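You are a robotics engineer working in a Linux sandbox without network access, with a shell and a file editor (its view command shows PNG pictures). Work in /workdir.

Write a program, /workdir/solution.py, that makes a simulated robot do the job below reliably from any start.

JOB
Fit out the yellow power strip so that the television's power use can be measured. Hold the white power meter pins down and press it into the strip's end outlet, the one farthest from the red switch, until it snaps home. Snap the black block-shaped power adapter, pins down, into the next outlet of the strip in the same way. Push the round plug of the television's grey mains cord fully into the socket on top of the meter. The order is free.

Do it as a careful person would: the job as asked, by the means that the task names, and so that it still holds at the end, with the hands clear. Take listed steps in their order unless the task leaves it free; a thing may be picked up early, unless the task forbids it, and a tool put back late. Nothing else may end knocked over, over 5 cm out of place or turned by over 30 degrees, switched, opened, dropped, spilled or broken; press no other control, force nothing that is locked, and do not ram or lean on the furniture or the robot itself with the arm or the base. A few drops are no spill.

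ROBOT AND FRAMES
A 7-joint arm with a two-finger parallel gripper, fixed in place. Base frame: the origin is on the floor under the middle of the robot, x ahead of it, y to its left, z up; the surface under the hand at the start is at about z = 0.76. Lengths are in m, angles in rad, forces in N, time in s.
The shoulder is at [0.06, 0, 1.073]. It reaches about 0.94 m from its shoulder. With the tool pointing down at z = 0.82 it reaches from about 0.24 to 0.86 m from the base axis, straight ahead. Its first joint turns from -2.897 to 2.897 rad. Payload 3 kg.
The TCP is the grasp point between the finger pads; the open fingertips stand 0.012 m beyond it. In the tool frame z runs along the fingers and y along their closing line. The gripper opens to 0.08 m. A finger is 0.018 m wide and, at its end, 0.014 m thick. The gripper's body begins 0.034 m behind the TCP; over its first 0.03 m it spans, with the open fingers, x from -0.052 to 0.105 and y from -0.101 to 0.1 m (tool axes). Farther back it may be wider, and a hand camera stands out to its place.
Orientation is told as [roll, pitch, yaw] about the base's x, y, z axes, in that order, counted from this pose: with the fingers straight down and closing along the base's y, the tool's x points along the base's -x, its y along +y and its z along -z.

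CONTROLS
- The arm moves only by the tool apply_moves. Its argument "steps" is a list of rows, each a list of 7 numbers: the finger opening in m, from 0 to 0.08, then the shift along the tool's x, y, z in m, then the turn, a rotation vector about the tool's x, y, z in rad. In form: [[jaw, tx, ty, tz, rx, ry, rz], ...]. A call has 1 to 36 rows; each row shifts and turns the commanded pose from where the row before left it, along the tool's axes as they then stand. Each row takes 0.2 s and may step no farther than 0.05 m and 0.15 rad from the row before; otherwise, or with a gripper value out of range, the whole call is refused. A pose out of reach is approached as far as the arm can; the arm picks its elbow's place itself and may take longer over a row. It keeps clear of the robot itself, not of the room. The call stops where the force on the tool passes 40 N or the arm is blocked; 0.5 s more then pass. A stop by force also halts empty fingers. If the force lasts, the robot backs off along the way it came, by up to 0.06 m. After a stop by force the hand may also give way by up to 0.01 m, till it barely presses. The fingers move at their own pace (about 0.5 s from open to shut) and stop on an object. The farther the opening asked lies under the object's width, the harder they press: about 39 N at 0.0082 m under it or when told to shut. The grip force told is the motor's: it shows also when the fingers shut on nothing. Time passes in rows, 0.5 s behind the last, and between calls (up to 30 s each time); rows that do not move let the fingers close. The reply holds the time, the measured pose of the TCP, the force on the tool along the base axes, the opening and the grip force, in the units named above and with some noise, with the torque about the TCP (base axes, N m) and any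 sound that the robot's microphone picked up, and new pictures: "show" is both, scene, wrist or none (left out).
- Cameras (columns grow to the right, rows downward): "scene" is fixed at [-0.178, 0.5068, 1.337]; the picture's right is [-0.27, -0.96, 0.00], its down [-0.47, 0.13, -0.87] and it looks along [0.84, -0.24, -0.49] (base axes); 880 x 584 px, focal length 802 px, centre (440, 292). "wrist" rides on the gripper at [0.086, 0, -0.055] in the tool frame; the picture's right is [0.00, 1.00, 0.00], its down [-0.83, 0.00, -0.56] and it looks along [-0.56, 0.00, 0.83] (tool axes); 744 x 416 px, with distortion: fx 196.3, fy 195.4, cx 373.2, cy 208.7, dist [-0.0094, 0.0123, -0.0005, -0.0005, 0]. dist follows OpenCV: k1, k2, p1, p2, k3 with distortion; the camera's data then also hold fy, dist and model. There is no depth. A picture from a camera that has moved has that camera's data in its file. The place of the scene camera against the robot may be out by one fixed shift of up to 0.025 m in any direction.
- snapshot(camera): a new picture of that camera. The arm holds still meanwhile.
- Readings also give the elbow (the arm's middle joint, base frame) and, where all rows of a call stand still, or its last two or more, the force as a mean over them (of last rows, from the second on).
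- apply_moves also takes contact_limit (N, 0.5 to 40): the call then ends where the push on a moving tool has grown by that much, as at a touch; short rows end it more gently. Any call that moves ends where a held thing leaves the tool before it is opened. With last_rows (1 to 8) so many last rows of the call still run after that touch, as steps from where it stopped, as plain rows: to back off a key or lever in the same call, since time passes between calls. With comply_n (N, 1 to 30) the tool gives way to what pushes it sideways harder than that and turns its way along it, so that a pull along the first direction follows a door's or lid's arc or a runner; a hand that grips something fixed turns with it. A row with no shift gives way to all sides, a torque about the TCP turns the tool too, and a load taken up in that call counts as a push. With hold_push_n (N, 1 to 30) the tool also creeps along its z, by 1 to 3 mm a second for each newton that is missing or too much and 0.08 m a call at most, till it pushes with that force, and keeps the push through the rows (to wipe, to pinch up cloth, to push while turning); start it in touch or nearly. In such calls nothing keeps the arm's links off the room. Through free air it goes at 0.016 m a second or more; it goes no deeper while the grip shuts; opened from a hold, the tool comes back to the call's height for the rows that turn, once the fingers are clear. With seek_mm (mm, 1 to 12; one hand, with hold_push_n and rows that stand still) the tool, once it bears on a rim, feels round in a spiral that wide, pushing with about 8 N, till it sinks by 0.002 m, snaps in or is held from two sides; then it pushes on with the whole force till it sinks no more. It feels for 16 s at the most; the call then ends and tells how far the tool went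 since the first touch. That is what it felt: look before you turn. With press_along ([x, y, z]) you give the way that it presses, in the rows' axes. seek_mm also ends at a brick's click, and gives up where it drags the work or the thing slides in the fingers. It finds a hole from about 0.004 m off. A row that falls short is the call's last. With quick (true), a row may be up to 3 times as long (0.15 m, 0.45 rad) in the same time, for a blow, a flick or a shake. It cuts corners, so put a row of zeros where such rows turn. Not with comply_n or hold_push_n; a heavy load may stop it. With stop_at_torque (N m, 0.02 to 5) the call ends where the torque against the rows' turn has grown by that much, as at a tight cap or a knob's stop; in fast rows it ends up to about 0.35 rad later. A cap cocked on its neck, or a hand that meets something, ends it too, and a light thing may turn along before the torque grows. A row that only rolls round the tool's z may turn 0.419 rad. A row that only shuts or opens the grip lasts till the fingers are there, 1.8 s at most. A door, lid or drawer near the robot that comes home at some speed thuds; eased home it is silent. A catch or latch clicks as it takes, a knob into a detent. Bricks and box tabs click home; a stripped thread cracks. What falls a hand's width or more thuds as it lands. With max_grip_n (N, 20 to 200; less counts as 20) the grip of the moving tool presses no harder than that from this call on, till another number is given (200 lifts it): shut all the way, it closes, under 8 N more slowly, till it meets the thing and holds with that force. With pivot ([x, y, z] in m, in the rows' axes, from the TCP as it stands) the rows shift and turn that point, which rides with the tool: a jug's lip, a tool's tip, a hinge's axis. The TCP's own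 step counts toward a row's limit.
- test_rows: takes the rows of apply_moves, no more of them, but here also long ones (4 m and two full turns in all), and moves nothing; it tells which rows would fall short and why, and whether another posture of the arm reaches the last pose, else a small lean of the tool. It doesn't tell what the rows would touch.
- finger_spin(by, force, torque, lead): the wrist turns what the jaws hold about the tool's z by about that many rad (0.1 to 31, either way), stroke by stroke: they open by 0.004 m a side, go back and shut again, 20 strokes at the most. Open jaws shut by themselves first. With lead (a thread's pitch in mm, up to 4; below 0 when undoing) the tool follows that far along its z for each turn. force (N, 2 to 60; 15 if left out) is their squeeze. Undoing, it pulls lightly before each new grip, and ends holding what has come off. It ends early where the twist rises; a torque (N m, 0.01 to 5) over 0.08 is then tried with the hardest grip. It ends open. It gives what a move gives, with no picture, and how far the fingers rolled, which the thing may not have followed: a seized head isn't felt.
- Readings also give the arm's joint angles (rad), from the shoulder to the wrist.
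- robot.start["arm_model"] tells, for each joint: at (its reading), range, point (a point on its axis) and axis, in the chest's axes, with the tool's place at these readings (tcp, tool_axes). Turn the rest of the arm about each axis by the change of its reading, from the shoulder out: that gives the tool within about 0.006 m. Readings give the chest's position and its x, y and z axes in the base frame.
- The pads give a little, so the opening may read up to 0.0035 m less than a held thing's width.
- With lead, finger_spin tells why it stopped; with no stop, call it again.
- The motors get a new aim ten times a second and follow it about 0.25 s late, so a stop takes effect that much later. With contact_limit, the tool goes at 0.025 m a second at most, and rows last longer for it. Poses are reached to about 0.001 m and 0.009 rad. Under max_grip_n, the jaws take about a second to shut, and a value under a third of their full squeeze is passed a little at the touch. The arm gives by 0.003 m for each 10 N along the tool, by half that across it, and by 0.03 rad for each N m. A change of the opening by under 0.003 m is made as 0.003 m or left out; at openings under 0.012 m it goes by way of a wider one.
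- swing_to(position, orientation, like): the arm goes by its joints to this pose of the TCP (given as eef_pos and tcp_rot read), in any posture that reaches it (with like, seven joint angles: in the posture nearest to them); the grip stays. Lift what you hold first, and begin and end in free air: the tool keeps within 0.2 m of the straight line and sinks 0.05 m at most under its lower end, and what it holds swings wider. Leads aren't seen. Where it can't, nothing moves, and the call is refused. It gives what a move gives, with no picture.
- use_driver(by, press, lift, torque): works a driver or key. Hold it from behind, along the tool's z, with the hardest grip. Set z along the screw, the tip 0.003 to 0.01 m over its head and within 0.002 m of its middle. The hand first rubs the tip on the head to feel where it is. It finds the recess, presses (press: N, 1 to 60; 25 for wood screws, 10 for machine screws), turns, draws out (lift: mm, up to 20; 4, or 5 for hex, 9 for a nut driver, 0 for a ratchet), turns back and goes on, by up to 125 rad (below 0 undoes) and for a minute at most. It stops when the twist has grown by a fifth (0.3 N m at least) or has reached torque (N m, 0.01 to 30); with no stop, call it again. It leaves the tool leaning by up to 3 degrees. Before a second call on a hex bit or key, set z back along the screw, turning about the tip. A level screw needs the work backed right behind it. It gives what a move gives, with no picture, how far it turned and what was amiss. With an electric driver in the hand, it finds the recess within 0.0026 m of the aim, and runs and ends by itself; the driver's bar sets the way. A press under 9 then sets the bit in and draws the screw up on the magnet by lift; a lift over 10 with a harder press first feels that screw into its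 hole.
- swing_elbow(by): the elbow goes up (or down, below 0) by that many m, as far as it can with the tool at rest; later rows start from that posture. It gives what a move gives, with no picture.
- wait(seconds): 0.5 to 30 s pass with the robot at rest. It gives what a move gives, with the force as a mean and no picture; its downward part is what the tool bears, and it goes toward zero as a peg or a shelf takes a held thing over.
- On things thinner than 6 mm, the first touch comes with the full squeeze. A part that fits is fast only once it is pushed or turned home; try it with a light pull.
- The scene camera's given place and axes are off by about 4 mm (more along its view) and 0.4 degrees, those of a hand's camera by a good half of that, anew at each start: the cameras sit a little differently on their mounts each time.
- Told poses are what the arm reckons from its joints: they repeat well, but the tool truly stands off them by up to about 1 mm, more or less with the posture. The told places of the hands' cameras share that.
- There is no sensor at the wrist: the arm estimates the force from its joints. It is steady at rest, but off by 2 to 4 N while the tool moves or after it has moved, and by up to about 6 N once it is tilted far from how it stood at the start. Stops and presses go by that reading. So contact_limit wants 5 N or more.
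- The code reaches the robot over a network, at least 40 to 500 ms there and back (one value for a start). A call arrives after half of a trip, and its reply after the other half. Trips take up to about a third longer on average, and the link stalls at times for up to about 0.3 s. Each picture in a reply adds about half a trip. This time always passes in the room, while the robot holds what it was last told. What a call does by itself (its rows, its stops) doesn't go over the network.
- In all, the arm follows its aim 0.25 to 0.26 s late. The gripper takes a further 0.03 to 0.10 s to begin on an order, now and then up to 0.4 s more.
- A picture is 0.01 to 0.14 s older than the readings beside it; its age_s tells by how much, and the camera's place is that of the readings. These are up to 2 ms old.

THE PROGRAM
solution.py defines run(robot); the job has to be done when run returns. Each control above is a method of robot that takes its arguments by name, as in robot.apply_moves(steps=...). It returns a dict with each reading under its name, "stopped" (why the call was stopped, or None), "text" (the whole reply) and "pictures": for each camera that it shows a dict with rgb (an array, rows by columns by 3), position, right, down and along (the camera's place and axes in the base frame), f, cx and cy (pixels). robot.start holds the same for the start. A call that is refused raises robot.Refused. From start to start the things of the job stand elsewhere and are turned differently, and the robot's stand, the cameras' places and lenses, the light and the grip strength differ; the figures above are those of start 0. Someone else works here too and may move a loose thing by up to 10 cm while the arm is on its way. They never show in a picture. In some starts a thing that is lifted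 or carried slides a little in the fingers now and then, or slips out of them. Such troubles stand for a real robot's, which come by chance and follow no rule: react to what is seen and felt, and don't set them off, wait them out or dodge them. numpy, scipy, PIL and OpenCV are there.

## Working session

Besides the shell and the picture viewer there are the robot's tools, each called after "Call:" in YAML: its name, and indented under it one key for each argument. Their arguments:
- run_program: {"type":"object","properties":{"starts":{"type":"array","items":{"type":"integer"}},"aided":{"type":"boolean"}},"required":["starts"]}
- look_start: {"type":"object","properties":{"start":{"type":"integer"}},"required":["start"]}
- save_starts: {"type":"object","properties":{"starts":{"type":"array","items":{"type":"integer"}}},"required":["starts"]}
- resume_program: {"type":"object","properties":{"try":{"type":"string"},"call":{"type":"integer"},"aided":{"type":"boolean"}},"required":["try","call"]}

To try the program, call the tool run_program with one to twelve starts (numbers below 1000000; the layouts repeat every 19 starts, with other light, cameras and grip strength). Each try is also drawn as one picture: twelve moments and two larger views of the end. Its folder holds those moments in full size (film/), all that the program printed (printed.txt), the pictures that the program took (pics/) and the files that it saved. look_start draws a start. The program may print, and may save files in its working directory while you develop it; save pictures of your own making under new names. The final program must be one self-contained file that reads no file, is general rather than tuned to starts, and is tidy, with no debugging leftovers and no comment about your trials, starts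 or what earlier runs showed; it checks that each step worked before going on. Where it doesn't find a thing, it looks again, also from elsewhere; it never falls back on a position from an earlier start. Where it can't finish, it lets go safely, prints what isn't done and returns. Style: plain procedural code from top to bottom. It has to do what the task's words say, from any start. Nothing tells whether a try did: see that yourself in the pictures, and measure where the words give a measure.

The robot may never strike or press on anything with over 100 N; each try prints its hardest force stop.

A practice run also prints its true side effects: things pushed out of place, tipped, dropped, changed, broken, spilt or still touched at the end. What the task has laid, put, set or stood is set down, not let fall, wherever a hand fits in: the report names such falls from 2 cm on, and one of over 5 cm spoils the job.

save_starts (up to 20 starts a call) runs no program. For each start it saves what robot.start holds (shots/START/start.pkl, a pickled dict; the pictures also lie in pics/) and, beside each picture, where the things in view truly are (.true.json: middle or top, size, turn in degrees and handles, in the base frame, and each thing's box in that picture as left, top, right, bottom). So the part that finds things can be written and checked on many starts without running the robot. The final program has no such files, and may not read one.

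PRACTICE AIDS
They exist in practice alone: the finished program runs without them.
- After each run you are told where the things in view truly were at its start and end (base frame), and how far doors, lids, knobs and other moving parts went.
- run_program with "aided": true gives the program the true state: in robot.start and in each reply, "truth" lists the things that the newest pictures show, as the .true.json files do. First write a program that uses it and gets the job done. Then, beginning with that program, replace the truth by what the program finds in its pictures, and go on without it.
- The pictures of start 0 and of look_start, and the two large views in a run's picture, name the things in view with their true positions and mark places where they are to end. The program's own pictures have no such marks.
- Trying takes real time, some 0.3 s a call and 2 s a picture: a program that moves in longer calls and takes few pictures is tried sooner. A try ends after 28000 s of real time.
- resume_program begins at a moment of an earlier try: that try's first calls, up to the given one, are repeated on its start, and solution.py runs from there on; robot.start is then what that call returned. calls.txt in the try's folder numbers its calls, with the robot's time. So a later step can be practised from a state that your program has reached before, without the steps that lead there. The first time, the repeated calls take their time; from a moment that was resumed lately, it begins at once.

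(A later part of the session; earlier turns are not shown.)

```bash
cd /workdir; cat src/a_head.py src/b_geom.py src/b_things.py src/c_arm.py; cat dev/build.sh dev/final.sh
```

```text
"""Plug the adapter and the power meter into the strip, and the television into the meter.

Poses are 4x4 matrices, lengths are in metres and angles in degrees unless a name says otherwise.
The frame of each of the three things lies in its face, amid its pins, with the pins along -z;
a socket's frame lies in its plate. A thing is home when it has snapped and its frame meets its socket's.
"""
from collections import deque
from contextlib import suppress
from itertools import islice, product
from types import SimpleNamespace

import cv2
import numpy as np
from numpy.linalg import inv, norm
from scipy.ndimage import gaussian_filter1d, maximum_filter1d, rank_filter
from scipy.optimize import least_squares
from scipy.spatial.transform import Rotation

# ---------------------------------------------------------------- geometry

def frame(position=(0, 0, 0), axes=np.eye(3)):
    pose = np.eye(4)
    pose[:3, :3], pose[:3, 3] = axes, position
    return pose


def shift(x=0.0, y=0.0, z=0.0):
    return frame((x, y, z))


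def turn(axis, degrees):
    return frame(axes=Rotation.from_euler(axis, degrees, degrees=True).as_matrix())


def nudge(step):
    """The pose of a shift followed by a rotation vector."""
    return frame(step[:3], cv2.Rodrigues(np.asarray(step[3:], float))[0])


def step_between(a, b):
    """The shift and rotation vector, in the axes of a, that lead from a to b."""
    change = inv(a) @ b
    return np.r_[change[:3, 3], Rotation.from_matrix(change[:3, :3]).as_rotvec()]


def gap(a, b):
    """The distance and the angle between two poses."""
    step = step_between(a, b)
    return norm(step[:3]), np.degrees(norm(step[3:]))


def place(pose, points):
    return np.asarray(points) @ pose[:3, :3].T + pose[:3, 3]


def heading(vector):
    return np.degrees(np.arctan2(vector[1], vector[0]))


def level(vector):
    """The level unit vector with the same heading."""
    return turn("z", heading(vector))[:3, 0]


def tilt_of(pose):
    """The angle between a pose's z axis and the vertical."""
    return np.degrees(np.arccos(np.clip(pose[2, 2], -1, 1)))


def wrap(degrees):
    return (degrees + 180) % 360 - 180


def block(low, high, radius=0.0):
    """Points whose hull is a box with rounded edges."""
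    low, high = np.array(low) + radius, np.array(high) - radius
    octant = np.array([(i, j, 3 - i - j) for i in range(4) for j in range(4 - i)], float)
    octant *= radius / norm(octant, axis=1, keepdims=True)
    signs = [np.array([x, y, z]) for x in (-1, 1) for y in (-1, 1) for z in (-1, 1)]
    return np.unique(np.vstack([np.where(s > 0, high, low) + s * octant for s in signs]), axis=0)


def lattice(low, high, grain=0.01):
    """Points that fill a box."""
    ticks = [np.linspace(a, b, int((b - a) / grain) + 2) for a, b in zip(low, high)]
    return np.stack(np.meshgrid(*ticks), -1).reshape(-1, 3)


def lathe(profile):
    """Points of a body turned about z, from (radius, height) pairs."""
    angles = np.radians(np.arange(0, 360, 12))
    return np.array([(r * np.cos(a), r * np.sin(a), z) for r, z in profile for a in angles])


# ---------------------------------------------------------------- shapes

PINS = np.array([(-0.007, 0.0054, 0), (0.007, 0.0054, 0), (0, -0.0086, 0)])
PIN_LENGTH = 0.016
BLADES = [block(pin - (0.0009, 0.003, 0.0155), pin + (0.0009, 0.003, 0)) for pin in PINS]
PLATE_HEIGHT = 0.035
SEATED = 0.0035  # a thing that has snapped home is measured no higher than this over its plate
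CEILING = 0.13  # no loose thing on the table is taller
GRAIN = 0.005  # of the height map
END_OUTLET, NEXT_OUTLET, LAST_OUTLET = np.eye(4), shift(x=-0.1282), shift(x=-0.2514)
METER_SOCKET = shift(0.0018, -0.0003, 0.044)
SOCKETS = [END_OUTLET, NEXT_OUTLET, LAST_OUTLET, END_OUTLET @ METER_SOCKET]
NECK, NECK_WIDTH = (0, 0, 0.042), 0.0108
METER_KEYS = np.array([(-0.077, 0.011, 0.04), (-0.031, 0.027, 0.049)])
CORD_ARCH = lattice((-0.02, -0.02, 0.05), (0.02, 0.02, 0.095))  # where the stiff cord bends behind the plug
CORD_STUB = block((-0.0205, 0.032, 0.037), (-0.0165, 0.041, 0.041))

# seat: where it belongs, in the strip's frame; parts: convex pieces of the shape;
# channel and sign: the colour step at its edge (0: either way);
# mark, girth, anchor: the patch by which it is spotted, the patch's radius and where that lies;
# rests: the attitudes in which it may lie, each tried at every yaw_step;
# stages: how it may be set down after a tumble, as (steps left to stand on its pins, axis, angles).
STRIP = SimpleNamespace(
    name="power strip", channel="yellow", sign=1,
    parts=[block((-0.325, -0.031, -0.035), (0.035, 0.031, -0.001), 0.006)], feet=[],
    mark=lambda view: view.red > 0.15, girth=(0.006, 0.02), anchor=(-0.301, 0, 0),
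    rests=[np.eye(4)], yaw_step=10)
ADAPTER = SimpleNamespace(
    name="adapter", seat=NEXT_OUTLET, channel="bright", sign=-1,
    parts=[block((-0.0233, -0.0341, 0.0007), (0.0233, 0.0289, 0.0453), 0.0035)], feet=BLADES,
    mark=lambda view: (view.bright < 0.45) | (view.bright < 0.75) & (view.pale > 0.35 * view.bright),
    girth=(0.014, 0.042), anchor=(0, -0.002, 0.023),
    rests=[np.eye(4), turn("x", 90), turn("y", 90), turn("x", 35), turn("y", 35)], yaw_step=36,
    stages=[(0, "x", [0]), (0.5, "x", [37, -37]), (0.6, "y", [45, -45]), (1, "x", [90]), (1, "y", [90, -90])])
METER = SimpleNamespace(
    name="power meter", seat=END_OUTLET, channel="pale", sign=1,
    parts=[block((-0.0968, -0.03, 0.004), (0.0287, 0.03, 0.0428), 0.0042)], feet=BLADES,
    mark=lambda view: view.pale > 0.6, girth=(0.014, 0.045), anchor=(-0.034, 0, 0.023),
    rests=[turn("y", -14), turn("x", 90), turn("x", 180), turn("x", 35), turn("y", 90)], yaw_step=36,
    stages=[(0, "y", [-14]), (0.1, "y", [10]), (0.6, "x", [50, -50]), (1, "y", [90, -90]), (2, "x", [90, -90])])
PLUG = SimpleNamespace(
    name="television plug", seat=END_OUTLET @ METER_SOCKET, channel="pale", sign=0,
    parts=[lathe([(0.0178, 0), (0.0183, 0.003), (0.0179, 0.008), (0.0165, 0.013), (0.0137, 0.018), (0.0095, 0.023)]),
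           lathe([(0.0095, 0.023), (0.0067, 0.03)]), lathe([(0.0067, 0.03), (0.0056, 0.05)])], feet=BLADES,
    mark=lambda view: view.pale > 0.28, girth=(0.012, 0.026), anchor=(0, 0, 0.01),
    rests=[turn("y", 10), turn("y", 45), turn("y", 80), turn("y", 107)], yaw_step=45,
    stages=[(0, "y", [0]), (0.3, "y", [20]), (0.7, "y", [45]), (1.2, "y", [70]), (2, "y", [105])])
THINGS = (ADAPTER, METER, PLUG)

# The hand, in the tool's frame; the finger is drawn with its pad at y = 0.
FINGER = [block((-0.009, 0, -0.01), (0.009, 0.014, 0.012)),
          np.vstack([block((-0.009, 0.008, 0), (0.009, 0.015, 0.001)),
                     block((-0.012, 0.008, -0.036), (0.012, 0.03, -0.035))])]
CAMERA = np.array([0.086, 0.0, -0.055])
BODY = np.vstack([lattice((-0.02, -0.1, -0.05), (0.02, 0.1, -0.034), 0.012),
                  lattice((-0.032, -0.1, -0.09), (0.032, 0.1, -0.05), 0.015),
                  lattice((-0.052, -0.03, -0.09), (-0.03, 0.03, -0.038)),
                  place(frame(CAMERA) @ turn("y", -34), lattice((-0.02, -0.02, -0.038), (0.02, 0.02, 0.002)))])
WRIST = lathe([(0.06, -0.13), (0.06, -0.17), (0.07, -0.21), (0.07, -0.25), (0.07, -0.29)])
PALM_EDGE = (0.02, 0, -0.036)
LINE_OF_SIGHT = lattice((0.025, -0.008, -0.03), (0.06, 0.008, 0.005))


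# ---------------------------------------------------------------- the arm

state = SimpleNamespace()
OPEN, SHUT = 0.08, 0.0
DOWN = turn("y", 180)
CARRY_STRIDE = 0.012


class Trouble(Exception):
    """A step did not work; the words say why."""


class OutOfReach(Trouble):
    pass


def tool_at(position, yaw, lean=0.0):
    """A tool pose with level jaws; a lean above zero lowers the camera's side."""
    return frame(position) @ turn("z", yaw) @ turn("y", -lean) @ DOWN


def tool_of(reply):
    return frame(reply["eef_pos"], Rotation.from_euler("xyz", reply["tcp_rot"]).as_matrix()) @ DOWN


def hand():
    return tool_of(state.reply)


def lean_and_yaw(tool):
    """A tool's attitude as a yaw, followed by a rotation vector about a level axis."""
    axis = np.cross([0, 0, -1], tool[:3, 2])
    lean = axis / np.sinc(np.arccos(np.clip(-tool[2, 2], -1, 1)) / np.pi)
    return lean, heading((nudge(np.r_[0, 0, 0, -lean]) @ tool @ DOWN)[:3, 0])


def arm_pose(joints):
    """The tool's pose and Jacobian at these joint angles."""
    model, pose, axes, points = state.model, frame(state.chest), [], []
    for angle, at, axis, point in zip(joints, model["at"], model["axis"], model["point"]):
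        axes.append(pose[:3, :3] @ axis)
        points.append(place(pose, point))
        swing = cv2.Rodrigues(np.array(axis) * (angle - at))[0]
        pose = pose @ frame(point - swing @ point, swing)
    pose = pose @ frame(model["tcp"], np.transpose(model["tool_axes"]))
    return pose, np.vstack([np.cross(axes, pose[:3, 3] - points).T, np.transpose(axes)])


def posture(goal, margin=0.06):
    """Joint angles that reach this tool pose with the elbow up, or None."""
    low, high = np.transpose(state.model["range"]) + [[margin], [-margin]]
    low[2], high[2] = -state.swivel, state.swivel
    azimuth = heading(goal[:3, 3] - state.model["point"][0])
    middle = np.degrees(low[6] + high[6]) / 2
    roll = middle + wrap(azimuth - lean_and_yaw(goal)[1] - middle)
    joints = np.clip([np.radians(azimuth), 0.5, 0, 1.6, 0, 1.0, np.radians(roll)], low, high)
    weight = np.array([1, 1, 1, 0.3, 0.3, 0.3])
    for _ in range(25):
        pose, jacobian = arm_pose(joints)
        error = weight * np.r_[goal[:3, 3] - pose[:3, 3], cv2.Rodrigues(goal[:3, :3] @ pose[:3, :3].T)[0].ravel()]
        if norm(error) < 5e-4:
            return joints
        freedom = np.array([1, 1, 0.1, 1, 1, 1, 1])
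        for _ in range(2):
            effect = jacobian * weight[:, None] * freedom
            change = freedom * (effect.T @ np.linalg.solve(effect @ effect.T + 4e-4 * np.eye(6), error))
            at_stop = joints == np.where(change > 0, high, low)
            freedom = np.where(at_stop, 0, 1) if at_stop.any() else freedom
        joints = np.clip(joints + change * min(1, 0.5 / (abs(change).max() + 1e-9)), low, high)
    return None


def way_between(start, goal, stride=0.045, twist=0.13):
    """Evenly spaced tool poses from near the hand to the goal, turning the way that the wrist allows."""
    (lean0, yaw0), (lean1, yaw1) = lean_and_yaw(start), lean_and_yaw(goal)
    spin, now = wrap(yaw1 - yaw0), state.reply["joint angles"]
    then = posture(goal, margin=0) if abs(spin) > 20 else None
    if then is not None:
        roll = np.degrees(then[6] - now[6] + then[4] * np.cos(then[5]) - now[4] * np.cos(now[5]))
        allowed = heading(goal[:3, 3]) - heading(start[:3, 3]) - roll
        spin = allowed + wrap(spin - allowed)
    line = goal[:3, 3] - start[:3, 3]
    count = int(max(norm(line) / stride, np.hypot(np.radians(spin), norm(lean1 - lean0)) / twist)) + 1
    return [nudge(np.r_[start[:3, 3] + line * t, lean0 + (lean1 - lean0) * t]) @ turn("z", yaw0 + spin * t) @ DOWN
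            for t in np.linspace(0, 1, count + 1)]


def send(steps, **options):
    """Run steps of the tool with the present jaw setting; tell whether all of them ran."""
    for first in range(0, len(steps), 36):
        rows = [[state.jaw, *map(float, step)] for step in steps[first:first + 36]]
        state.reply = state.robot.apply_moves(steps=rows, **options)
        if "snap" in str(state.reply.get("heard")):
            state.snapped.add(state.task)
        if state.reply["stopped"]:
            return False
    return True


def rest(rows, **options):
    return send(np.zeros((rows, 6)), **options)


def set_jaw(opening):
    state.jaw = opening
    rest(4)


def move(goal, stride=0.045, twist=0.13, within=0.004, **options):
    """Go straight to a tool pose; tell whether the hand got there."""
    for _ in range(3):
        way = way_between(hand(), goal, stride, twist)
        if not send([step_between(a, b) for a, b in zip(way, way[1:])], **options):
            return False
        distance, angle = gap(hand(), goal)
        if distance < within and angle < 1.0:
            return True
    return distance < 2 * within + 0.002 and angle < 3.0


def raised(pose, height):
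    """The pose, lifted to this height above the table if it is lower."""
    return shift(z=max(0, state.table + height - pose[2, 3])) @ pose


def drawn_in(tool):
    """The tool pose, drawn toward the robot until it is in reach."""
    inward = -level(tool[:3, 3])
    for back in np.arange(0, 0.3, 0.02):
        if posture(frame(back * inward) @ tool) is not None:
            return frame(back * inward) @ tool
    raise OutOfReach("a place is out of reach")


def travel(goal):
    """Take the empty hand to a tool pose, well above the things on the table."""
    over = drawn_in(raised(goal, state.headroom))
    if hand()[2, 3] < state.table + state.headroom - 0.01:
        lifted = raised(hand(), state.headroom)
        with suppress(OutOfReach):
            lifted = drawn_in(lifted)
        move(lifted, within=0.01)
    orientation = Rotation.from_matrix((over @ DOWN)[:3, :3]).as_euler("xyz")
    try:
        state.reply = state.robot.swing_to(position=over[:3, 3].tolist(), orientation=orientation.tolist(),
                                           like=posture(over).tolist())
    except state.robot.Refused:
        move(over)
    if gap(hand(), goal)[0] > 0.004 and not move(goal):
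        raise Trouble("the hand was stopped on its way")


def begin(robot):
    state.robot, state.reply, state.jaw = robot, robot.start, OPEN
    state.model, state.chest = robot.start["arm_model"], robot.start["chest position"]
    state.table, state.headroom, state.mount = 0.76, 0.2, np.eye(4)
    state.places, state.views, state.load, state.calibrated = {}, deque(maxlen=16), None, False
    state.task, state.snapped, state.home = None, set(), []
    state.blocked, state.remedy, state.swivel = [], None, 0.1


#!/bin/bash
cd /workdir; cat src/*.py $1 dev/logger.py > solution.py; python3 -c "exec(open('solution.py').read())"
#!/bin/bash
cd /workdir; cat src/*.py | grep -v '^ *print("[a-z]' > ${1:-solution.py}; python3 -c "exec(open('${1:-solution.py}').read())"
```

```bash
cd /workdir; cat src/d_see.py src/f_plug.py
```

```text
# ---------------------------------------------------------------- seeing

def project(view, points):
    """Pixel positions of points given in the base frame."""
    seen = place(inv(view.told @ state.mount), points)
    return seen[..., :2] / np.maximum(seen[..., 2:], 0.005) * view.lens.diagonal()[:2] + view.lens[:2, 2]


def sample(image, pixels):
    pixels = np.atleast_3d(pixels).astype(np.float32)
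    return cv2.remap(image, pixels, None, cv2.INTER_LINEAR)


def cover(view, parts):
    """A mask of the pixels that these convex parts, given in the base frame, cover."""
    mask = np.zeros(view.rgb.shape[:2], np.uint8)
    for part in parts:
        hull = cv2.convexHull(np.round(np.clip(project(view, part), -3e3, 3e3) * 16).astype(np.int32))
        cv2.fillConvexPoly(mask, hull, 1, shift=4)
    return mask


def view_of(reply):
    """The hand camera's picture, with colour channels that are scaled to the table's colour.

    clear marks what the hand does not hide; room tells how far down from the ceiling each line of sight is free.
    """
    picture = reply["pictures"]["wrist"]
    axes = Rotation.from_matrix(np.transpose([picture[key] for key in ("right", "down", "along")])).as_matrix()
    lens = np.array([[picture["f"], 0, picture["cx"]], [0, picture["fy"], picture["cy"]], [0, 0, 1]])
    raw = picture["rgb"].astype(np.float32)
    source, _ = cv2.initUndistortRectifyMap(lens, np.array(picture["dist"]), None, lens, raw.shape[1::-1], cv2.CV_32FC2)
    view = SimpleNamespace(rgb=cv2.remap(raw, source, None, cv2.INTER_CUBIC), lens=lens,
                           told=frame(picture["position"], axes), tool=tool_of(reply))
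    red, green, blue = cv2.split(cv2.GaussianBlur(view.rgb, (0, 0), 0.7))
    teal = (green > 1.4 * red) & (blue > 1.3 * red) & (green > 30)
    table = np.median(view.rgb[teal], axis=0) if teal.any() else np.array([35.0, 110.0, 100.0])
    view.bright = np.maximum(green, red) / table[1]
    view.pale = np.maximum(np.minimum(red, blue) - green * table[0] / table[1], 0) / (table[1] - table[0])
    view.yellow = np.maximum(np.minimum(red, green) - blue, 0) / table[1]
    view.red = np.maximum(red - 1.5 * np.maximum(green, blue), 0) / table[1]
    fingers = [(part + [0, reply["opening"] / 2, 0]) * [1, side, 1] for part in FINGER for side in (-1, 1)]
    hidden = cover(view, [place(view.tool, part) for part in fingers])
    hidden[int(project(view, place(view.tool, PALM_EDGE))[1]):] = 1
    view.clear = cv2.erode(sample(np.ones_like(hidden), source) * (1 - hidden), np.ones((5, 5)), borderValue=0)
    bare = (view.pale < 0.3 * view.bright) & (blue > 0.6 * green) & (view.bright > 0.4)
    room = np.where(bare, CEILING, (view.yellow > 0.35) * (CEILING - PLATE_HEIGHT))
    view.room = cv2.erode(np.float32(view.clear * room), np.ones((3, 3)))
    return view


def look(tool=None):
    if tool is not None:
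        travel(tool)
    rest(1, show="wrist")
    view = view_of(state.reply)
    if tool is not None:
        state.views.append(view)
    return view


def grid(plane, half, grain):
    """Points that cover a square in the xy plane of a pose."""
    ticks = np.arange(-round(half / grain), round(half / grain) + 1) * grain
    x, y = np.meshgrid(ticks, ticks)
    return place(plane, np.dstack([x, y, 0 * x]))


def find_slots(view, guess, reach=0.012, turns=(0,)):
    """The pixel positions of a socket's three slots, sought near the guess; None if they are not seen."""
    grain = 0.00025
    x, y = grid(np.eye(4), 0.016, grain).transpose(2, 0, 1)[:2]
    pattern = sum((abs(x - u) < 0.0015) & (abs(y - v) < 0.0039) for u, v, _ in PINS)
    pattern = cv2.GaussianBlur(1 - pattern.astype(np.float32), (0, 0), 2.5)
    found = []
    for angle in turns:
        plane = guess @ turn("z", angle)
        image = sample(view.bright, project(view, grid(plane, 0.016 + reach, grain)))
        _, score, _, (column, row) = cv2.minMaxLoc(cv2.matchTemplate(image, pattern, cv2.TM_CCOEFF_NORMED))
        found.append((score, plane @ shift(column * grain - reach, row * grain - reach),
                      image[row:row + len(x), column:column + len(x)]))
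    score, plane, patch = max(found, key=lambda entry: entry[0])
    if score < 0.7:
        return None
    slots = PINS.copy()
    for slot in slots:
        for _ in range(3):
            window = (abs(x - slot[0]) < 0.0035) & (abs(y - slot[1]) < 0.006)
            plate, hole = np.percentile(patch[window], 80), patch[window].min()
            dark = window * np.clip((plate - patch) / (plate - hole + 1e-6) - 0.15, 1e-6, 0.5)
            slot[:2] = (dark * x).sum() / dark.sum(), (dark * y).sum() / dark.sum()
    pixels = project(view, place(plane, slots))
    return pixels if sample(view.clear, pixels[None]).all() else None


def outline(view, pose, parts):
    """Points on a shape's visible silhouette, in the shape's frame, and its outward normals there."""
    hulls, points, normals, owner = [], [], [], []
    for index, part in enumerate(parts):
        pixels = project(view, place(pose, part))
        ring = cv2.convexHull(pixels.astype(np.float32), returnPoints=False).ravel()
        hulls.append(pixels[ring].astype(np.float32))
        ring = np.r_[ring, ring[0]]
        sides = np.diff(pixels[ring], axis=0)
        run = np.r_[0, np.cumsum(norm(sides, axis=1))]
        stops = np.linspace(0, run[-1], int(min(run[-1] / 2 + 1, 120)), endpoint=False)
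        along = sides[np.searchsorted(run[1:-1], stops, side="right")]
        points.append(np.transpose([np.interp(stops, run, column) for column in part[ring].T]))
        normals.append(along[:, ::-1] * [1, -1] / (norm(along, axis=1, keepdims=True) + 1e-9))
        owner += [index] * len(stops)
    points, normals = np.vstack(points), np.vstack(normals)
    pixels = project(view, place(pose, points))
    keep = sample(view.clear, pixels[None])[0] > 0
    for index, hull in enumerate(hulls if len(hulls) > 1 else []):
        keep &= [other == index or cv2.pointPolygonTest(hull, tuple(pixel), False) < 0
                 for other, pixel in zip(owner, pixels + normals)]
    return points[keep], normals[keep]


def find_edges(view, thing, pixels, normals, reach):
    """How far along each normal the thing's edge lies, in pixels, and how plain it is (0 to 1)."""
    ticks = np.arange(-reach - 3, reach + 3.1, 0.5)
    line = pixels[:, None] + ticks[:, None] * normals[:, None]
    profile = sample(getattr(view, thing.channel), line)
    inside, outside = profile[:, :-10], profile[:, 10:]
    sign = thing.sign or np.where(profile[:, -1:] > 1.3 * profile[:, :1] + 0.2, -1, 1)
    slope = sign * (profile[:, 3:-7] - profile[:, 7:-3])
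    contrast = sign * (inside - outside) / (np.maximum(inside, outside) + 0.1)
    before, here, after, ticks = slope[:, :-2], slope[:, 1:-1], slope[:, 2:], ticks[6:-6]
    plain = np.clip(contrast[:, 1:-1] * 3 - 0.5, 0, 1) * (here >= before) * (here > after)
    plain *= sample(view.clear, line[:, 6:-6])
    steep = np.maximum(here, 0) / (slope.max(axis=1, keepdims=True) + 1e-6)
    best = np.arange(len(pixels)), np.argmax(plain * (1 + steep) * (1 - 0.5 * (ticks / reach) ** 2), axis=1)
    bend = np.minimum(before[best] - 2 * here[best] + after[best], -1e-6)
    return ticks[best[1]] + np.clip(0.25 * (before[best] - after[best]) / bend, -0.5, 0.5), plain[best]


def fit(views, thing, pose, reaches=(10, 8, 6, 5, 4, 3, 2, 2), doubts=lambda pose: []):
    """Fit a thing's silhouette to the views; give its pose and the share of the outline that agrees.

    doubts(pose) lists how far a pose strays from what else is known of it, in standard deviations.
    """
    share = 0.0
    for reach in reaches:
        edges = []
        for view in views:
            points, normals = outline(view, pose, thing.parts)
            if len(points):
                pixels = project(view, place(pose, points))
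                offset, plain = find_edges(view, thing, pixels, normals, reach)
                edges.append((view, points, normals, (pixels * normals).sum(axis=1) + offset, plain))
        if sum(len(edge[1]) for edge in edges) < 12:
            return pose, 0.0

        def misses(pose):
            return np.concatenate([(project(view, place(pose, points)) * normals).sum(axis=1) - target
                                   for view, points, normals, target, _ in edges] + [doubts(pose)])

        plain, miss = np.concatenate([edge[4] for edge in edges]), misses(pose)
        scale = np.array([0.001] * 3 + [0.02] * 3)
        slopes = np.transpose([(misses(pose @ nudge(step)) - miss) * 10 for step in np.diag(scale / 10)])
        step, weight = np.zeros(6), np.ones(len(miss))
        for _ in range(4):
            left = (miss + slopes @ step)[:len(plain)]
            weight[:len(plain)] = plain / (1 + (left / (0.3 * reach)) ** 2)
            step = -np.linalg.solve(slopes.T * weight @ slopes + 0.1 * np.eye(6), slopes.T * weight @ miss)
        pose, share = pose @ nudge(step * scale), np.mean((plain > 0.3) & (abs(left) < 1.2))
    return pose, share


def close_up(view, centre, radius, size=72):
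    """An enlarged part of a view."""
    pixel = project(view, centre)
    zoom = size / 2 / norm(project(view, centre + radius * view.told[:3, 0]) - pixel)
    warp = np.array([[zoom, 0, size / 2 - zoom * pixel[0]], [0, zoom, size / 2 - zoom * pixel[1]], [0, 0, 1]])
    return SimpleNamespace(told=view.told, lens=warp @ view.lens, zoom=zoom,
                           rgb=cv2.warpAffine(view.rgb, warp[:2], (size, size)),
                           clear=cv2.warpAffine(view.clear, warp[:2], (size, size)))


def pin_evidence(view, thing, pose, twists=(0,)):
    """For each twist of a thing about its z axis, how well its pins explain the picture there.

    The pins mirror their surroundings, so each face may have any colour.
    """
    view = close_up(view, place(pose, (0, 0, -PIN_LENGTH / 2)), 0.026, 84)
    camera = place(inv(pose), (view.told @ state.mount)[:3, 3])
    body = cover(view, [place(pose, part) for part in thing.parts])
    window = cover(view, [place(pose, lathe([(0.015, 0), (0.015, -0.015)]))]) & view.clear
    rim = cv2.morphologyEx(body, cv2.MORPH_GRADIENT, np.ones((7, 7)))
    window = (window & (1 - rim) & (1 - body if camera[2] > 0 else 1)) > 0
    if window.sum() < 200:
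        return np.zeros(len(twists))
    rows, columns = np.array(np.nonzero(window)) / len(window) - 0.5
    backdrop = [rows ** i * columns ** j for i in range(5) for j in range(5 - i)] + [body[window]]
    colours = np.log(np.maximum(view.rgb[window], 0) + 20)

    def unexplained(terms):
        terms = np.array(terms, float)
        weights = np.linalg.solve(terms @ terms.T + 1e-6 * np.eye(len(terms)), terms @ colours)
        return np.sum((colours - terms.T @ weights) ** 2)

    evidence = []
    for twist in twists:
        eye, faces, nearer = place(turn("z", -twist), camera), [], np.zeros_like(body)
        for index in np.argsort(norm(PINS - eye, axis=1)):
            for axis in range(3):
                side = np.sign(eye[axis] - BLADES[index][:, axis].mean()) * BLADES[index][:, axis]
                face = cover(view, [place(pose @ turn("z", twist), BLADES[index][side == side.max()])]) & (1 - nearer)
                faces.append(cv2.GaussianBlur(face.astype(np.float32), (0, 0), 0.8 * view.zoom)[window])
                nearer |= face
        evidence.append(np.log(unexplained(backdrop) / unexplained(backdrop + faces)))
    return np.array(evidence)


# ---------------------------------------------------------------- the plug's twist

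def side_viewpoints(pose):
    """Tool poses on different sides of the plug, as low as there is room, from which its pins show; the best first."""
    survey(None)
    skyline, whole = cv2.dilate(state.skyline, np.ones((5, 5))), np.vstack([BODY, finger_points(OPEN)])
    pins, view, options = place(pose, (0, 0, -PIN_LENGTH / 2)), state.views[-1], []
    distances, leans, asides = (0.09, 0.12, 0.16, 0.2), (25, 45), (-60, -40, 0, 40, 60)
    for side, distance, lean, aside in product(range(0, 360, 15), distances, leans, asides):
        tool = tool_at((0, 0, 0), side + 180 + aside, lean)
        tool = frame(pins + place(turn("z", side), (distance, 0, 0.35 * distance)) - place(tool, CAMERA)) @ tool
        tool = shift(z=max(depths(place(tool, whole), skyline).max() + 0.012, 0)) @ tool
        camera, seen = place(tool, CAMERA), place(view.tool @ inv(tool), lattice(pins - 0.02, pins + 0.02, 0.05))
        if sample(view.clear, project(view, seen)[None]).all() and not collides(np.linspace(camera, pins), PLUG):
            eye, depth = place(inv(pose), camera), place(inv(view.told), seen)[:, 2].mean()
            options.append((min(1 - 0.8 * eye[2] / norm(eye[:2]), 1) * norm(eye[:2]) / norm(eye) / depth, side, tool))
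    sides = []
    for shown, side, tool in sorted(options, key=lambda option: -option[0]):
        if shown > 1.5 and all(abs(wrap(side - other)) > 35 for other in sides) and can_reach(tool):
            sides.append(side)
            yield tool


def look_low(tool):
    travel(over(tool, 0.07))
    if not move(tool, contact_limit=8):
        raise Trouble("the hand met something on its way down")
    view = look()
    move(over(tool, 0.07), within=0.01)
    return view


def find_twist(pose):
    """The plug's pose, turned about its axis to where its pins are."""
    views, twists, tools = list(state.views)[-6:], np.arange(-180, 180, 2), side_viewpoints(pose)
    views += map(look_low, islice(tools, 2))
    while True:
        pose, share = fit(views, PLUG, pose, (4, 3, 2, 2))
        evidence = gaussian_filter1d(sum(pin_evidence(view, PLUG, pose, twists) for view in views), 3, mode="wrap")
        best = twists[evidence.argmax()]
        lead = evidence.max() - evidence[abs(wrap(twists - best)) > 25].max()
        tool = next(tools, None)
        if lead > 1.5 or tool is None:
            break
        views.append(look_low(tool))
    print("twist", len(views) - 6, round(share, 2), round(evidence.max(), 2), round(lead, 2), "yaw", round(heading((pose @ turn("z", best))[:3, 0])))
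    if share < 0.4 or lead < 0.2:
        raise Trouble("the plug's pins cannot be made out")
    note(PLUG, pose @ turn("z", best))
    return pose @ turn("z", best)


def upright(tool):
    """The tool pose without its lean."""
    return tool_at(tool[:3, 3], lean_and_yaw(tool)[1])


def stand_cost(stand, socket):
    """How awkward it is to stand the held plug up in this pose, swing the hand upright and go on to the socket."""
    tool = stand @ inv(state.load.held)
    joints = [posture(tool), posture(over(tool, 0.03)), posture(upright(tool))]
    if any(angles is None for angles in joints):
        return np.inf
    effort = norm(joints[0] - state.reply["joint angles"]) + norm(joints[0] - joints[2])
    crowd = crowding(place(tool, np.vstack([BODY, WRIST])), PLUG)
    return 5 * crowd + 30 * effort + 10 * tilt_of(stand) + wrist_turn(tool, socket @ inv(state.load.held))


def ready_for(socket, most_lean):
    """Whether the hand can bring the plug to the socket as it holds it now, leaning no more than this."""
    way = grip(inv(state.load.held), NECK_WIDTH)
    return tilt_of(way.tool @ DOWN) < most_lean and suits_socket(PLUG, socket, way)


def swing_upright(socket):
    """Press the held plug onto the table, and swing the hand about its neck toward the vertical."""
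    load, neck = state.load, place(state.load.held, NECK)
    pose = hand() @ load.held
    stand = shift(*place(pose, (0, 0, -PIN_LENGTH))) @ turn("z", lean_and_yaw(pose @ DOWN)[1]) @ shift(z=PIN_LENGTH)
    for tool in way_between(hand(), upright(hand()), twist=0.25)[1:]:
        bear(25)
        over_pins = np.r_[place(stand, NECK)[:2], place(hand(), neck)[2]]
        move(frame(over_pins - place(tool, neck)) @ tool, twist=0.06, within=0.01)
        load.held = frame(neck - place(inv(hand()) @ stand, NECK)) @ inv(hand()) @ stand
        print("stood", state.reply["force"], round(tilt_of(hand() @ DOWN)), _truth("television plug")["tilt"])
        if ready_for(socket, 25):
            break
    carry(shift(z=0.02) @ stand)
    measure_held(look())


def straighten(socket):
    """If the hand leans too much for the socket, stand the plug on its pins and swing the hand upright over it."""
    spot = free_spot(place(state.load.taken, PLUG.anchor), 0.06)
    for _ in range(4):
        if ready_for(socket, 55):
            return
        facing = turn("z", heading(state.load.held[2, :3]))
        stand = min((resting(PLUG, spot, turn("z", yaw) @ facing @ turn("y", tilt) @ inv(facing))
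                     for yaw in range(0, 360, 15) for tilt in (0, 7, 14)), key=lambda stand: stand_cost(stand, socket))
        print("stand", stand_cost(stand, socket), np.round(spot, 3), lean_and_yaw(stand @ inv(state.load.held)), tilt_of(stand))
        if np.isinf(stand_cost(stand, socket)):
            break
        set_down(stand)
        swing_upright(socket)
    raise Trouble("the plug cannot be straightened in the fingers")
```

```bash
cd /workdir; cat src/f_grasp.py
```

```text
# ---------------------------------------------------------------- grasping

def bounds(thing):
    points = np.vstack(thing.parts)
    return points.min(axis=0), points.max(axis=0)


def inside(points, thing, margin):
    """Which points, given in a thing's frame, lie within a margin of the box round it."""
    low, high = bounds(thing)
    return np.all((points > low - margin) & (points < high + margin), axis=-1)


def finger_points(opening):
    """Points that fill the fingers, in the tool's frame."""
    finger = np.array([(x, opening / 2 + y + max(0, -0.4 * z), z) for x in (-0.01, 0, 0.01)
                       for y in (0, 0.007, 0.014) for z in np.linspace(-0.03, 0.012, 7)])
    return np.vstack([finger, finger * [1, -1, 1]])


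def collides(points, thing):
    """Whether one of the points lies in the strip or what is plugged in, leaving out the given thing."""
    return any(inside(place(inv(state.places[other.name]), points), other, 0.003).any()
               for other in (STRIP, *state.home) if other is not thing)


def cells(points):
    """The columns and rows of the height map under these points."""
    counts = np.round((points[:, :2] - state.ground[0, 0, :2]) / GRAIN)
    return np.clip(counts, 0, len(state.ground) - 1).astype(np.int32)


def survey(thing):
    """Map how high things stand round a thing and its socket: as high as no view shows free air.

    The thing itself is left out unless it is None.
    """
    state.ground = grid(shift(*state.places[(thing or PLUG).name][:2, 3], state.table), 0.5, GRAIN)
    seen, known = np.zeros((2, *state.ground.shape[:2]), np.float32)
    for height in np.arange(GRAIN, CEILING + GRAIN / 2, GRAIN):
        room = np.max([sample(view.room, project(view, state.ground + [0, 0, height])) for view in state.views], axis=0)
        seen[room < CEILING - height + GRAIN / 2] = height
    seen = np.minimum(seen, rank_filter(seen, -2, size=3))
    for other in filter(None, (STRIP, *state.home, thing)):
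        shape = place(state.places[other.name], np.vstack(other.parts + other.feet))
        under = cv2.fillConvexPoly(np.zeros(seen.shape, np.uint8), cv2.convexHull(cells(shape)), 1)
        top = np.float32(shape[:, 2].max() - state.table)
        if other is not STRIP:
            cord = (other is PLUG) & (seen > top)
            seen[(cv2.dilate(under, np.ones((3, 3))) > 0) & ~cord] = 0
        if other is not thing:
            known = np.maximum(known, under * top)
    state.skyline = np.maximum(seen, known)


def depths(points, skyline):
    """How far each point lies under the top of what stands on the table there."""
    return state.table + skyline[tuple(cells(points).T[::-1])] - points[:, 2]


def crowding(points, thing):
    """How many of the points may meet something as they come down; infinite if they surely do."""
    if points[:, 2].min() < state.table + (0.0015 if thing is PLUG else 0.004) or collides(points, thing):
        return np.inf
    return np.count_nonzero(depths(points, state.skyline) > 0)


def over(tool, distance):
    """The tool pose from which the fingers slide down along a thing's sides to this one."""
    up = np.array([0, 0, 1]) - tool[2, 1] * tool[:3, 1]
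    return frame(distance * up / norm(up)) @ tool


def hand_crowding(tool, opening, thing):
    """The crowding of the open hand as it is lowered to this pose."""
    return crowding(place(tool, np.vstack([BODY, finger_points(opening)])), thing)


def can_reach(tool, rise=0.07):
    return posture(tool) is not None and posture(over(tool, rise)) is not None


def grip(tool, width, cost=0):
    """A way to hold a thing: the tool's pose in the thing's frame, the width between the pads, and a cost."""
    return SimpleNamespace(tool=tool, width=width, opening=min(width + 0.024, OPEN), cost=cost)


def neck_grips(pose):
    """Grips on the plug's neck: along it, or with the fingertips across it if it lies too flat for that."""
    grips = [grip(tool_at(NECK, yaw, lean), NECK_WIDTH, 5 * abs(lean))
             for yaw in range(0, 360, 10) for lean in (0, -10, 10, -20, 20, -30, 30, -45, 45)]
    for yaw, lean, cost in ((180, 22, 500), (180, 12, 550), (0, -40, 600)) if tilt_of(pose) > 70 else ():
        tool = tool_at(place(pose, NECK), heading(pose[:3, 2]) + yaw, lean)
        too_low = state.table + 0.002 - place(tool, finger_points(NECK_WIDTH))[:, 2].min()
        grips.append(grip(inv(pose) @ tool @ shift(z=min(too_low / tool[2, 2], 0)), NECK_WIDTH, cost))
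    return grips


def pressing_grips(thing, pose):
    """The grips in which a thing can be pressed into a socket; the deeper ones hold it more safely."""
    if thing is PLUG:
        return neck_grips(pose)
    if thing is ADAPTER:
        middle, sides = (0, -0.002), ((90, 0.048, 0), (-90, 0.048, 30), (0, 0.064, 60), (180, 0.064, 60))
    else:
        middle, sides = (-0.004, 0), ((180, 0.06, 0), (0, 0.06, 100))
    return [grip(tool_at((*middle, height), yaw, lean), width, cost + extra) for yaw, width, cost in sides
            for height, lean, extra in ((0.019, 0, 0), (0.028, 0, 40), (0.028, -18, 80), (0.028, 18, 80))]


def turning_grips(thing):
    """Grips from all round a thing that keep off the meter's keys."""
    if thing is PLUG:
        return [grip(tool_at((0, 0, 0.005), yaw, lean), 0.036)
                for yaw in range(0, 360, 15) for lean in range(-110, 115, 10)]
    low, high = bounds(thing)
    if thing is ADAPTER:
        sides = ((0, None, 0.048), (1, None, 0.064))
    else:
        sides = ((1, None, 0.06), (2, low[0] + 0.009, 0.039), (2, -0.015, 0.044))
    grips = []
    for (axis, x, width), (depth, cost), angle, sign in product(sides, ((0.014, 0), (0.006, 80)), range(32), (1, -1)):
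        back, across = np.roll(turn("x", 11.25 * angle)[:3, 1], axis), sign * np.eye(3)[axis]
        inner = (high - low) / 2 - depth
        point = (low + high) / 2 + np.clip(0.08 * back, -inner, inner)
        tool = frame((x or point[0], *point[1:]), np.transpose([np.cross(back, across), across, -back]))
        fingers = place(tool, finger_points(width))
        on_keys = thing is METER and np.all((fingers > METER_KEYS[0]) & (fingers < METER_KEYS[1]), axis=1).any()
        if not on_keys and not inside(place(tool, BODY), thing, 0.003).any():
            grips.append(grip(tool, width, cost))
    return grips


def grip_cost(thing, pose, way):
    """How awkward it is to hold the thing in this way where it has this pose."""
    tool = pose @ way.tool
    lean = tilt_of(tool @ DOWN)
    crowd = hand_crowding(tool, way.opening, thing) if lean < 60 else np.inf
    tried = sum(norm(tool[:3, 3] - other[:3, 3]) < 0.015 and abs(tool[:3, 1] @ other[:3, 1]) > 0.96
                for other in state.blocked)
    if crowd > 70 or tried > 1:
        return np.inf
    if thing is PLUG:
        crowd += min(crowding(place(tool, LINE_OF_SIGHT), thing), 20)
    return way.cost + 5 * crowd + lean ** 2 / 40 + 200 * abs(tool[2, 1]) + 500 * tried


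def suits_socket(thing, socket, way):
    """Whether the hand can bring the thing to its socket when it holds it in this way."""
    tool = socket @ way.tool
    stations = [shift(0.004, 0.004) @ tool] + [frame(stand_off(tool)) @ tool] * (thing is PLUG)
    return np.isfinite(hand_crowding(tool, way.opening, thing)) and all(can_reach(at, 0.035) for at in stations)


def stand_off(tool):
    """The shift that brings the camera to where it sees past the plug in the fingers."""
    return -0.024 * level(tool[:3, 0])


def usable_grips(thing, pose, grips):
    """Those of the grips, with their costs, that the hand can take where the thing lies; the best first."""
    costs = [grip_cost(thing, pose, way) for way in grips]
    for index in np.argsort(costs):
        if np.isfinite(costs[index]) and can_reach(pose @ grips[index].tool, 0.2):
            yield grips[index], costs[index]


def wrist_turn(start, goal):
    """How far the wrist has to turn between two tool poses."""
    first, last = (wrap(lean_and_yaw(tool)[1] - heading(tool[:3, 3]) - 45) for tool in (start, goal))
    return abs(last - first)


def stands_at(thing, pose, view):
    """Whether a view shows the thing at this pose."""
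    def doubts(other):
        return step_between(pose, other)[2:] / [0.001, 0.03, 0.03, 0.05]

    if state.load is not None:
        held = cover(view, [place(view.tool @ state.load.held, part) for part in state.load.thing.parts])
        view = SimpleNamespace(**vars(view))
        view.clear = view.clear & (1 - cv2.dilate(held, np.ones((7, 7))))
    seen, share = fit([view], thing, pose, (8, 6, 4, 3, 2), doubts)
    print("unmoved", round(share, 2), np.round(step_between(pose, seen) * 1000))
    moved = norm(place(seen, thing.anchor) - place(pose, thing.anchor))
    return share > (0.2 if thing is PLUG else 0.4) and moved < 0.006


def check_unmoved(thing, pose, view):
    if not stands_at(thing, pose, view):
        raise Trouble(f"the {thing.name} is no longer where it was")


def take(thing, pose, way):
    """Grasp a thing where it lies."""
    tool = pose @ way.tool
    print("take", thing.name, "yaw", np.round(lean_and_yaw(tool)[1]), "lean", round(tilt_of(tool @ DOWN)), "theta", round(tilt_of(way.tool @ DOWN)), "crowd", hand_crowding(tool, way.opening, thing))
    state.jaw = way.opening
    travel(over(tool, 0.07))
    check_unmoved(thing, pose, look())
    state.blocked.append(tool)
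    if not move(tool, within=0.0012, contact_limit=10) and gap(hand(), tool)[0] > 0.002:
        raise Trouble(f"the hand met something on its way to the {thing.name}")
    check_unmoved(thing, pose, look())
    miss = step_between(hand(), tool)
    set_jaw(SHUT)
    state.load = SimpleNamespace(thing=thing, held=shift(miss[0], 0, miss[2]) @ inv(way.tool), way=way, taken=pose,
                                 yaw=lean_and_yaw(tool)[1])
    check_held()
    state.blocked.clear()


def check_held():
    load = state.load
    if abs(state.reply["opening"] - load.way.width) > 0.0035:
        note(load.thing, hand() @ load.held)
        raise Trouble(f"the {load.thing.name} is not between the fingers")


def carry(pose, **options):
    """Move the hand so that the thing in it goes straight to this pose."""
    arrived = move(pose @ inv(state.load.held), stride=0.01, twist=0.07, contact_limit=12, **options)
    check_held()
    if not arrived:
        raise Trouble(f"the {state.load.thing.name} could not be carried on")


def turning_aside(way):
    """The way with its turn made at the end that is away from the strip, which the plug's cord would sweep along."""
    start, line = way[0][:3, 3], (way[-1] - way[0])[:3, 3]
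    gone = np.minimum(np.arange(len(way)) * CARRY_STRIDE / (norm(line) + 1e-9), 1)
    gone = 1 - gone[::-1] if by_strip(start + line) else gone
    return [frame(start + part * line, step[:3, :3]) for part, step in zip(gone, way)]


def route(pose):
    """Tool poses that take the held thing to a pose, round or a finger's width over whatever is in the way, so that
    it cannot fall far; and for each, whether the thing would brush the strip if it slid down in the fingers."""
    load, patch = state.load, np.ones((3, 3))
    without_cords = cv2.morphologyEx(state.skyline, cv2.MORPH_OPEN, patch)
    skyline = cv2.dilate(state.skyline if load.thing is METER else without_cords, patch)
    cord = [CORD_ARCH] * (load.thing is PLUG)
    shape = place(load.held, np.vstack([lattice(*bounds(load.thing)), *load.thing.feet, *cord]))
    whole = np.vstack([shape, finger_points(load.way.width), BODY])
    straight, options = way_between(hand(), pose @ inv(load.held), CARRY_STRIDE, 0.07), []
    straight = turning_aside(straight) if load.thing is PLUG else straight
    for end in place(straight[0], whole), place(straight[-1], whole):
        underside = np.ones_like(skyline)
        np.minimum.at(underside, tuple(cells(end).T[::-1]), np.maximum(end[:, 2] - state.table, 0))
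        skyline = np.minimum(skyline, cv2.erode(underside, patch))
    aside = np.cross([0, 0, 1], (straight[-1] - straight[0])[:3, 3])
    arch = np.sin([np.pi * gap(straight[0], step)[0] / (gap(straight[0], straight[-1])[0] + 1e-9) for step in straight])
    for bow in (0, 0.15, -0.15, 0.3, -0.3):
        way = [frame(bow * part * aside) @ step for part, step in zip(arch, straight)]
        rises = maximum_filter1d([depths(place(step, whole), skyline).max() + 0.01 for step in way], 3)
        options.append((rises.mean() + 0.03 * abs(bow), [shift(z=rise) @ step for rise, step in zip(rises, way)]))
    stops = min(options, key=lambda option: option[0])[1]
    return stops, [collides(place(shift(z=-0.025) @ stop, shape), load.thing) for stop in stops]


def transport(pose):
    """Carry the held thing to a pose in legs, and look after each how it is held; give those views."""
    load, first, views, stalls = state.load, state.load.held, [], 0
    while len(views) < 25 and stalls < 3:
        stops, risky = route(pose)
        leg = [hand(), *stops[:1 + np.count_nonzero(np.cumsum(np.where(risky[1:], 5, 1)) <= 10)]]
        print("transport", [int(1000 * lowest(state.load.thing, stop @ state.load.held)) for stop in leg])
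        steps = []
        for start, goal in zip(leg, leg[1:]):
            count = int(gap(start, goal)[0] / 0.015) + 1
            steps += [step_between(start, goal) / count] * count
        smooth = send(steps, contact_limit=12)
        check_held()
        views.append(look())
        measure_held(views[-1])
        if gap(load.held, first)[1] > 15 and posture(pose @ inv(load.held)) is None:
            raise Trouble(f"the {load.thing.name} has swung in the fingers")
        if smooth and leg[-1] is stops[-1]:
            carry(pose)
            return views
        stalls += not smooth or gap(hand(), leg[-1])[1] > 4
    raise Trouble(f"the {load.thing.name} met something on its way")


def measure_held(view):
    """Find how the thing sits in the fingers, where it may have slid or swung; tell whether it could be made out."""
    load, before = state.load, state.load.held
    across, roll = inv(before)[:3, 1], 0.05 if load.thing is PLUG else 0.01

    def fitted(start, play, reaches):
        def doubts(pose):
            held = inv(view.tool) @ pose
            return [*(place(before, inv(held)[:3, 3]) / play), *((held[:3, :3] @ across)[[0, 2]] / roll)]

        return fit([view], load.thing, view.tool @ start, reaches, doubts)

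    if load.thing is PLUG:
        tight, loose = (0.0003, 0.0004, 0.0003), (0.0003, 0.0004, 0.1)
    else:
        tight, loose = (0.001, 0.0004, 0.001), (0.01, 0.0004, 0.1)
    pose, share = fitted(before, tight, (12, 8, 6, 4, 3, 2, 2))
    unchanged = fitted(before, tight, (3, 2, 2))
    if load.thing is PLUG and unchanged[1] > share - 0.15:
        pose, share = unchanged
    if share < 0.85:
        starts = [turn("y", angle) @ shift(z=slide) @ before
                  for slide in np.arange(0, 0.035, 0.008) for angle in (-40, -24, -10, 0, 10, 24, 40)]
        slid = max((fitted(start, loose, (10, 8, 6, 5, 4, 3, 2, 2)) for start in starts), key=lambda entry: entry[1])
        if slid[1] > max(share + (0.1 if load.thing is PLUG else 0.3), 0.6):
            pose, share = slid
    print("held", round(share, 2), np.round(step_between(inv(before), inv(pose) @ view.tool) * [1e3, 1e3, 1e3, 57.3, 57.3, 57.3], 1))
    if share > 0.35:
        load.held = inv(view.tool) @ pose
    return share > 0.35


def rise_freely():
    """Lift the hand bit by bit; tell whether it got clear without a cord tugging at it."""
    for _ in range(5):
        move(over(hand(), 0.022), within=0.01)
        rest(2)
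        print("rise", state.reply["force"])
        if state.reply["force"][2] < -4:
            return False
    return True


def let_go():
    """Open the fingers and lift the hand clear; if the plug's cord has wound round it, turn it back first."""
    load, pose = state.load, hand() @ state.load.held
    set_jaw(load.way.opening)
    note(load.thing, pose)
    state.load, low = None, over(hand(), 0.025)
    if load.thing is not PLUG:
        move(over(hand(), 0.07), stride=0.02, within=0.01)
    elif not rise_freely():
        move(low, within=0.01)
        move(tool_at(place(pose, NECK) + [0, 0, 0.035], load.yaw), within=0.01, contact_limit=10)
        rise_freely()


def downward():
    """The direction of the held thing's pins, in the tool's axes."""
    return -state.load.held[:3, 2]


def bear(force):
    """Bring the push along the held thing's pins to about this force."""
    for _ in range(4):
        rest(1)
        excess = -np.dot(state.reply["force"], hand()[:3, :3] @ downward()) - force
        if abs(excess) < 6 or (force == 0 and excess < 0):
            return
        send([np.r_[-downward() * excess * 0.0003, 0, 0, 0]])


def free_spot(near, room):
    """A place on the bare table, in easy reach and close to the given point, with room round it."""
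    space = cv2.distanceTransform(np.uint8(cv2.medianBlur(state.skyline, 3) < 0.012), cv2.DIST_L2, 5) * GRAIN
    cost = (norm(state.ground[..., :2] - near[:2], axis=2) + 6 * np.maximum(room - space, 0)
            + 3 * np.maximum(abs(norm(state.ground[..., :2], axis=2) - 0.6) - 0.1, 0))
    return state.ground.reshape(-1, 3)[cost.argmin()]


def set_down(pose, push=5):
    """Lower the held thing until it bears on what is under this pose."""
    transport(shift(z=0.01) @ pose)
    move(shift(z=-0.012) @ pose @ inv(state.load.held), stride=0.002, contact_limit=push)


def sweep(thing, pose, tips):
    """Lead the shut fingertips through these points to push a thing; tell whether there is room to do so."""
    for yaw in (0, 180):
        stroke = [tool_at(tip + [0, 0, 0.012], heading(tips[-1] - tips[0]) + yaw) for tip in tips]
        if all(can_reach(tool) and hand_crowding(tool, SHUT, thing) < 70 for tool in stroke):
            state.jaw = SHUT
            travel(over(stroke[0], 0.07))
            check_unmoved(thing, pose, look())
            if not move(stroke[0], within=0.0015, contact_limit=8):
                raise Trouble(f"the fingers met something on their way to the {thing.name}")
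            send([step_between(a, b) for a, b in zip(stroke, stroke[1:])], contact_limit=12)
            move(over(hand(), 0.07), within=0.01)
            return True
    return False


def tip_up(pose):
    """Roll the meter, which lies on its side or leans to it, back onto its pins; tell whether there is room."""
    side, ahead, hull = np.sign(pose[2, 1]), -level(pose[:3, 2]), np.vstack(METER.parts + METER.feet)
    rolled, arc = pose, []
    for _ in range(int(np.degrees(np.arctan2(abs(pose[2, 1]), pose[2, 2])) / 6)):
        arc.append(place(rolled, (-0.012, 0.023 * side, 0.043)) - 0.009 * ahead)
        pivot = hull[place(rolled @ turn("x", -6 * side), hull)[:, 2].argmin()]
        rolled = rolled @ frame(pivot) @ turn("x", -6 * side) @ frame(-pivot)
    landing = place(frame(0.015 * ahead) @ rolled, lattice(*bounds(METER)))
    print("tip up", round(tilt_of(pose)), collides(landing, METER))
    return not collides(landing, METER) and sweep(METER, pose, [arc[0] - 0.015 * ahead, *arc])


def shove(thing, pose):
    """Push a thing toward a spot that has more room round it; tell whether the fingers can get behind it."""
    middle = place(pose, (-0.01 if thing is METER else 0, 0, thing.anchor[2]))
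    body, spot = place(pose, lattice(*bounds(thing), 0.005)), free_spot(middle, 0.1)
    for veer in (0, 45, -45, 90, -90):
        ahead = turn("z", heading(spot - middle) + veer)[:3, 0]
        lane = body[abs(np.cross(body - middle, ahead)[:, 2]) < 0.016]
        under_top = max(lane[:, 2].max() - 0.012, state.table + PLATE_HEIGHT + 0.004)
        height = middle[2] - 0.004 if thing is PLUG else under_top
        behind = ((lane[lane[:, 2] > height - 0.005] - middle) @ ahead).min(initial=0) - 0.016
        tips = [np.r_[(middle + (behind + along) * ahead)[:2], height] for along in np.arange(0, 0.05, 0.008)]
        print("shove", veer, round(heading(ahead)))
        if not collides(middle[None] + 0.035 * ahead, thing) and sweep(thing, pose, tips):
            return True
    return False


def stage_cost(thing, pose, goal, steps_left, socket):
    """How far from ready a thing would be if it were set down in the goal pose."""
    if thing is PLUG:
        return 500 * steps_left + 2 * gap(pose, goal)[1]
    if steps_left < 0.5:
        crowd = hand_crowding(goal @ pressing_grips(thing, goal)[0].tool, OPEN, thing)
        facing = crowd / 10 - goal[:3, 0] @ socket[:3, 0]
    else:
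        righted = place(frame(-0.05 * level(goal[:3, 2])) @ goal, lattice(*bounds(thing)))
        facing = goal[:3, 2] @ level(goal[:3, 3]) + 6 * collides(righted, thing)
    pull = (thing is ADAPTER) * norm(place(goal, CORD_STUB[0]) - place(socket, CORD_STUB[0]))
    return 500 * steps_left + 50 * facing + 2500 * pull


def turn_over(thing, pose, socket):
    """Set a thing that lies awkwardly down again where there is room, a step nearer to standing on its pins.

    The adapter stays close to its socket, because its cord would drag other things along.
    """
    middle = place(pose, thing.anchor)
    spot = free_spot((middle + socket[:3, 3]) / 2, 0.06) if thing is ADAPTER else free_spot(middle, 0.12)
    if thing is PLUG:
        pose = frame(pose[:3, 3]) @ turn("z", heading(pose[:3, 2])) @ turn("y", tilt_of(pose))
    goals = [(steps_left, resting(thing, spot, turn("z", heading(pose[:3, 0]) + yaw) @ turn(axis, angle)))
             for steps_left, axis, angles in thing.stages for angle in angles for yaw in range(0, 360, 30)]
    goals = [(stage_cost(thing, pose, goal, steps_left, socket), goal) for steps_left, goal in goals]
    options = []
    for (way, cost), (worth, goal) in product(islice(usable_grips(thing, pose, turning_grips(thing)), 50), goals):
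        effort = grip_cost(thing, goal, way) + wrist_turn(pose @ way.tool, goal @ way.tool) / 3
        options.append((cost + worth + effort, way, goal))
    for cost, way, goal in sorted(options, key=lambda option: option[0]):
        if np.isfinite(cost) and can_reach(goal @ way.tool):
            print("turn over", round(cost), round(tilt_of(pose)), "->", round(tilt_of(goal)), np.round(spot, 3), "lean", round(tilt_of(goal @ way.tool @ DOWN)))
            take(thing, pose, way)
            set_down(goal)
            let_go()
            return
    if not shove(thing, pose):
        raise Trouble(f"there is no way to take hold of the {thing.name}")
```

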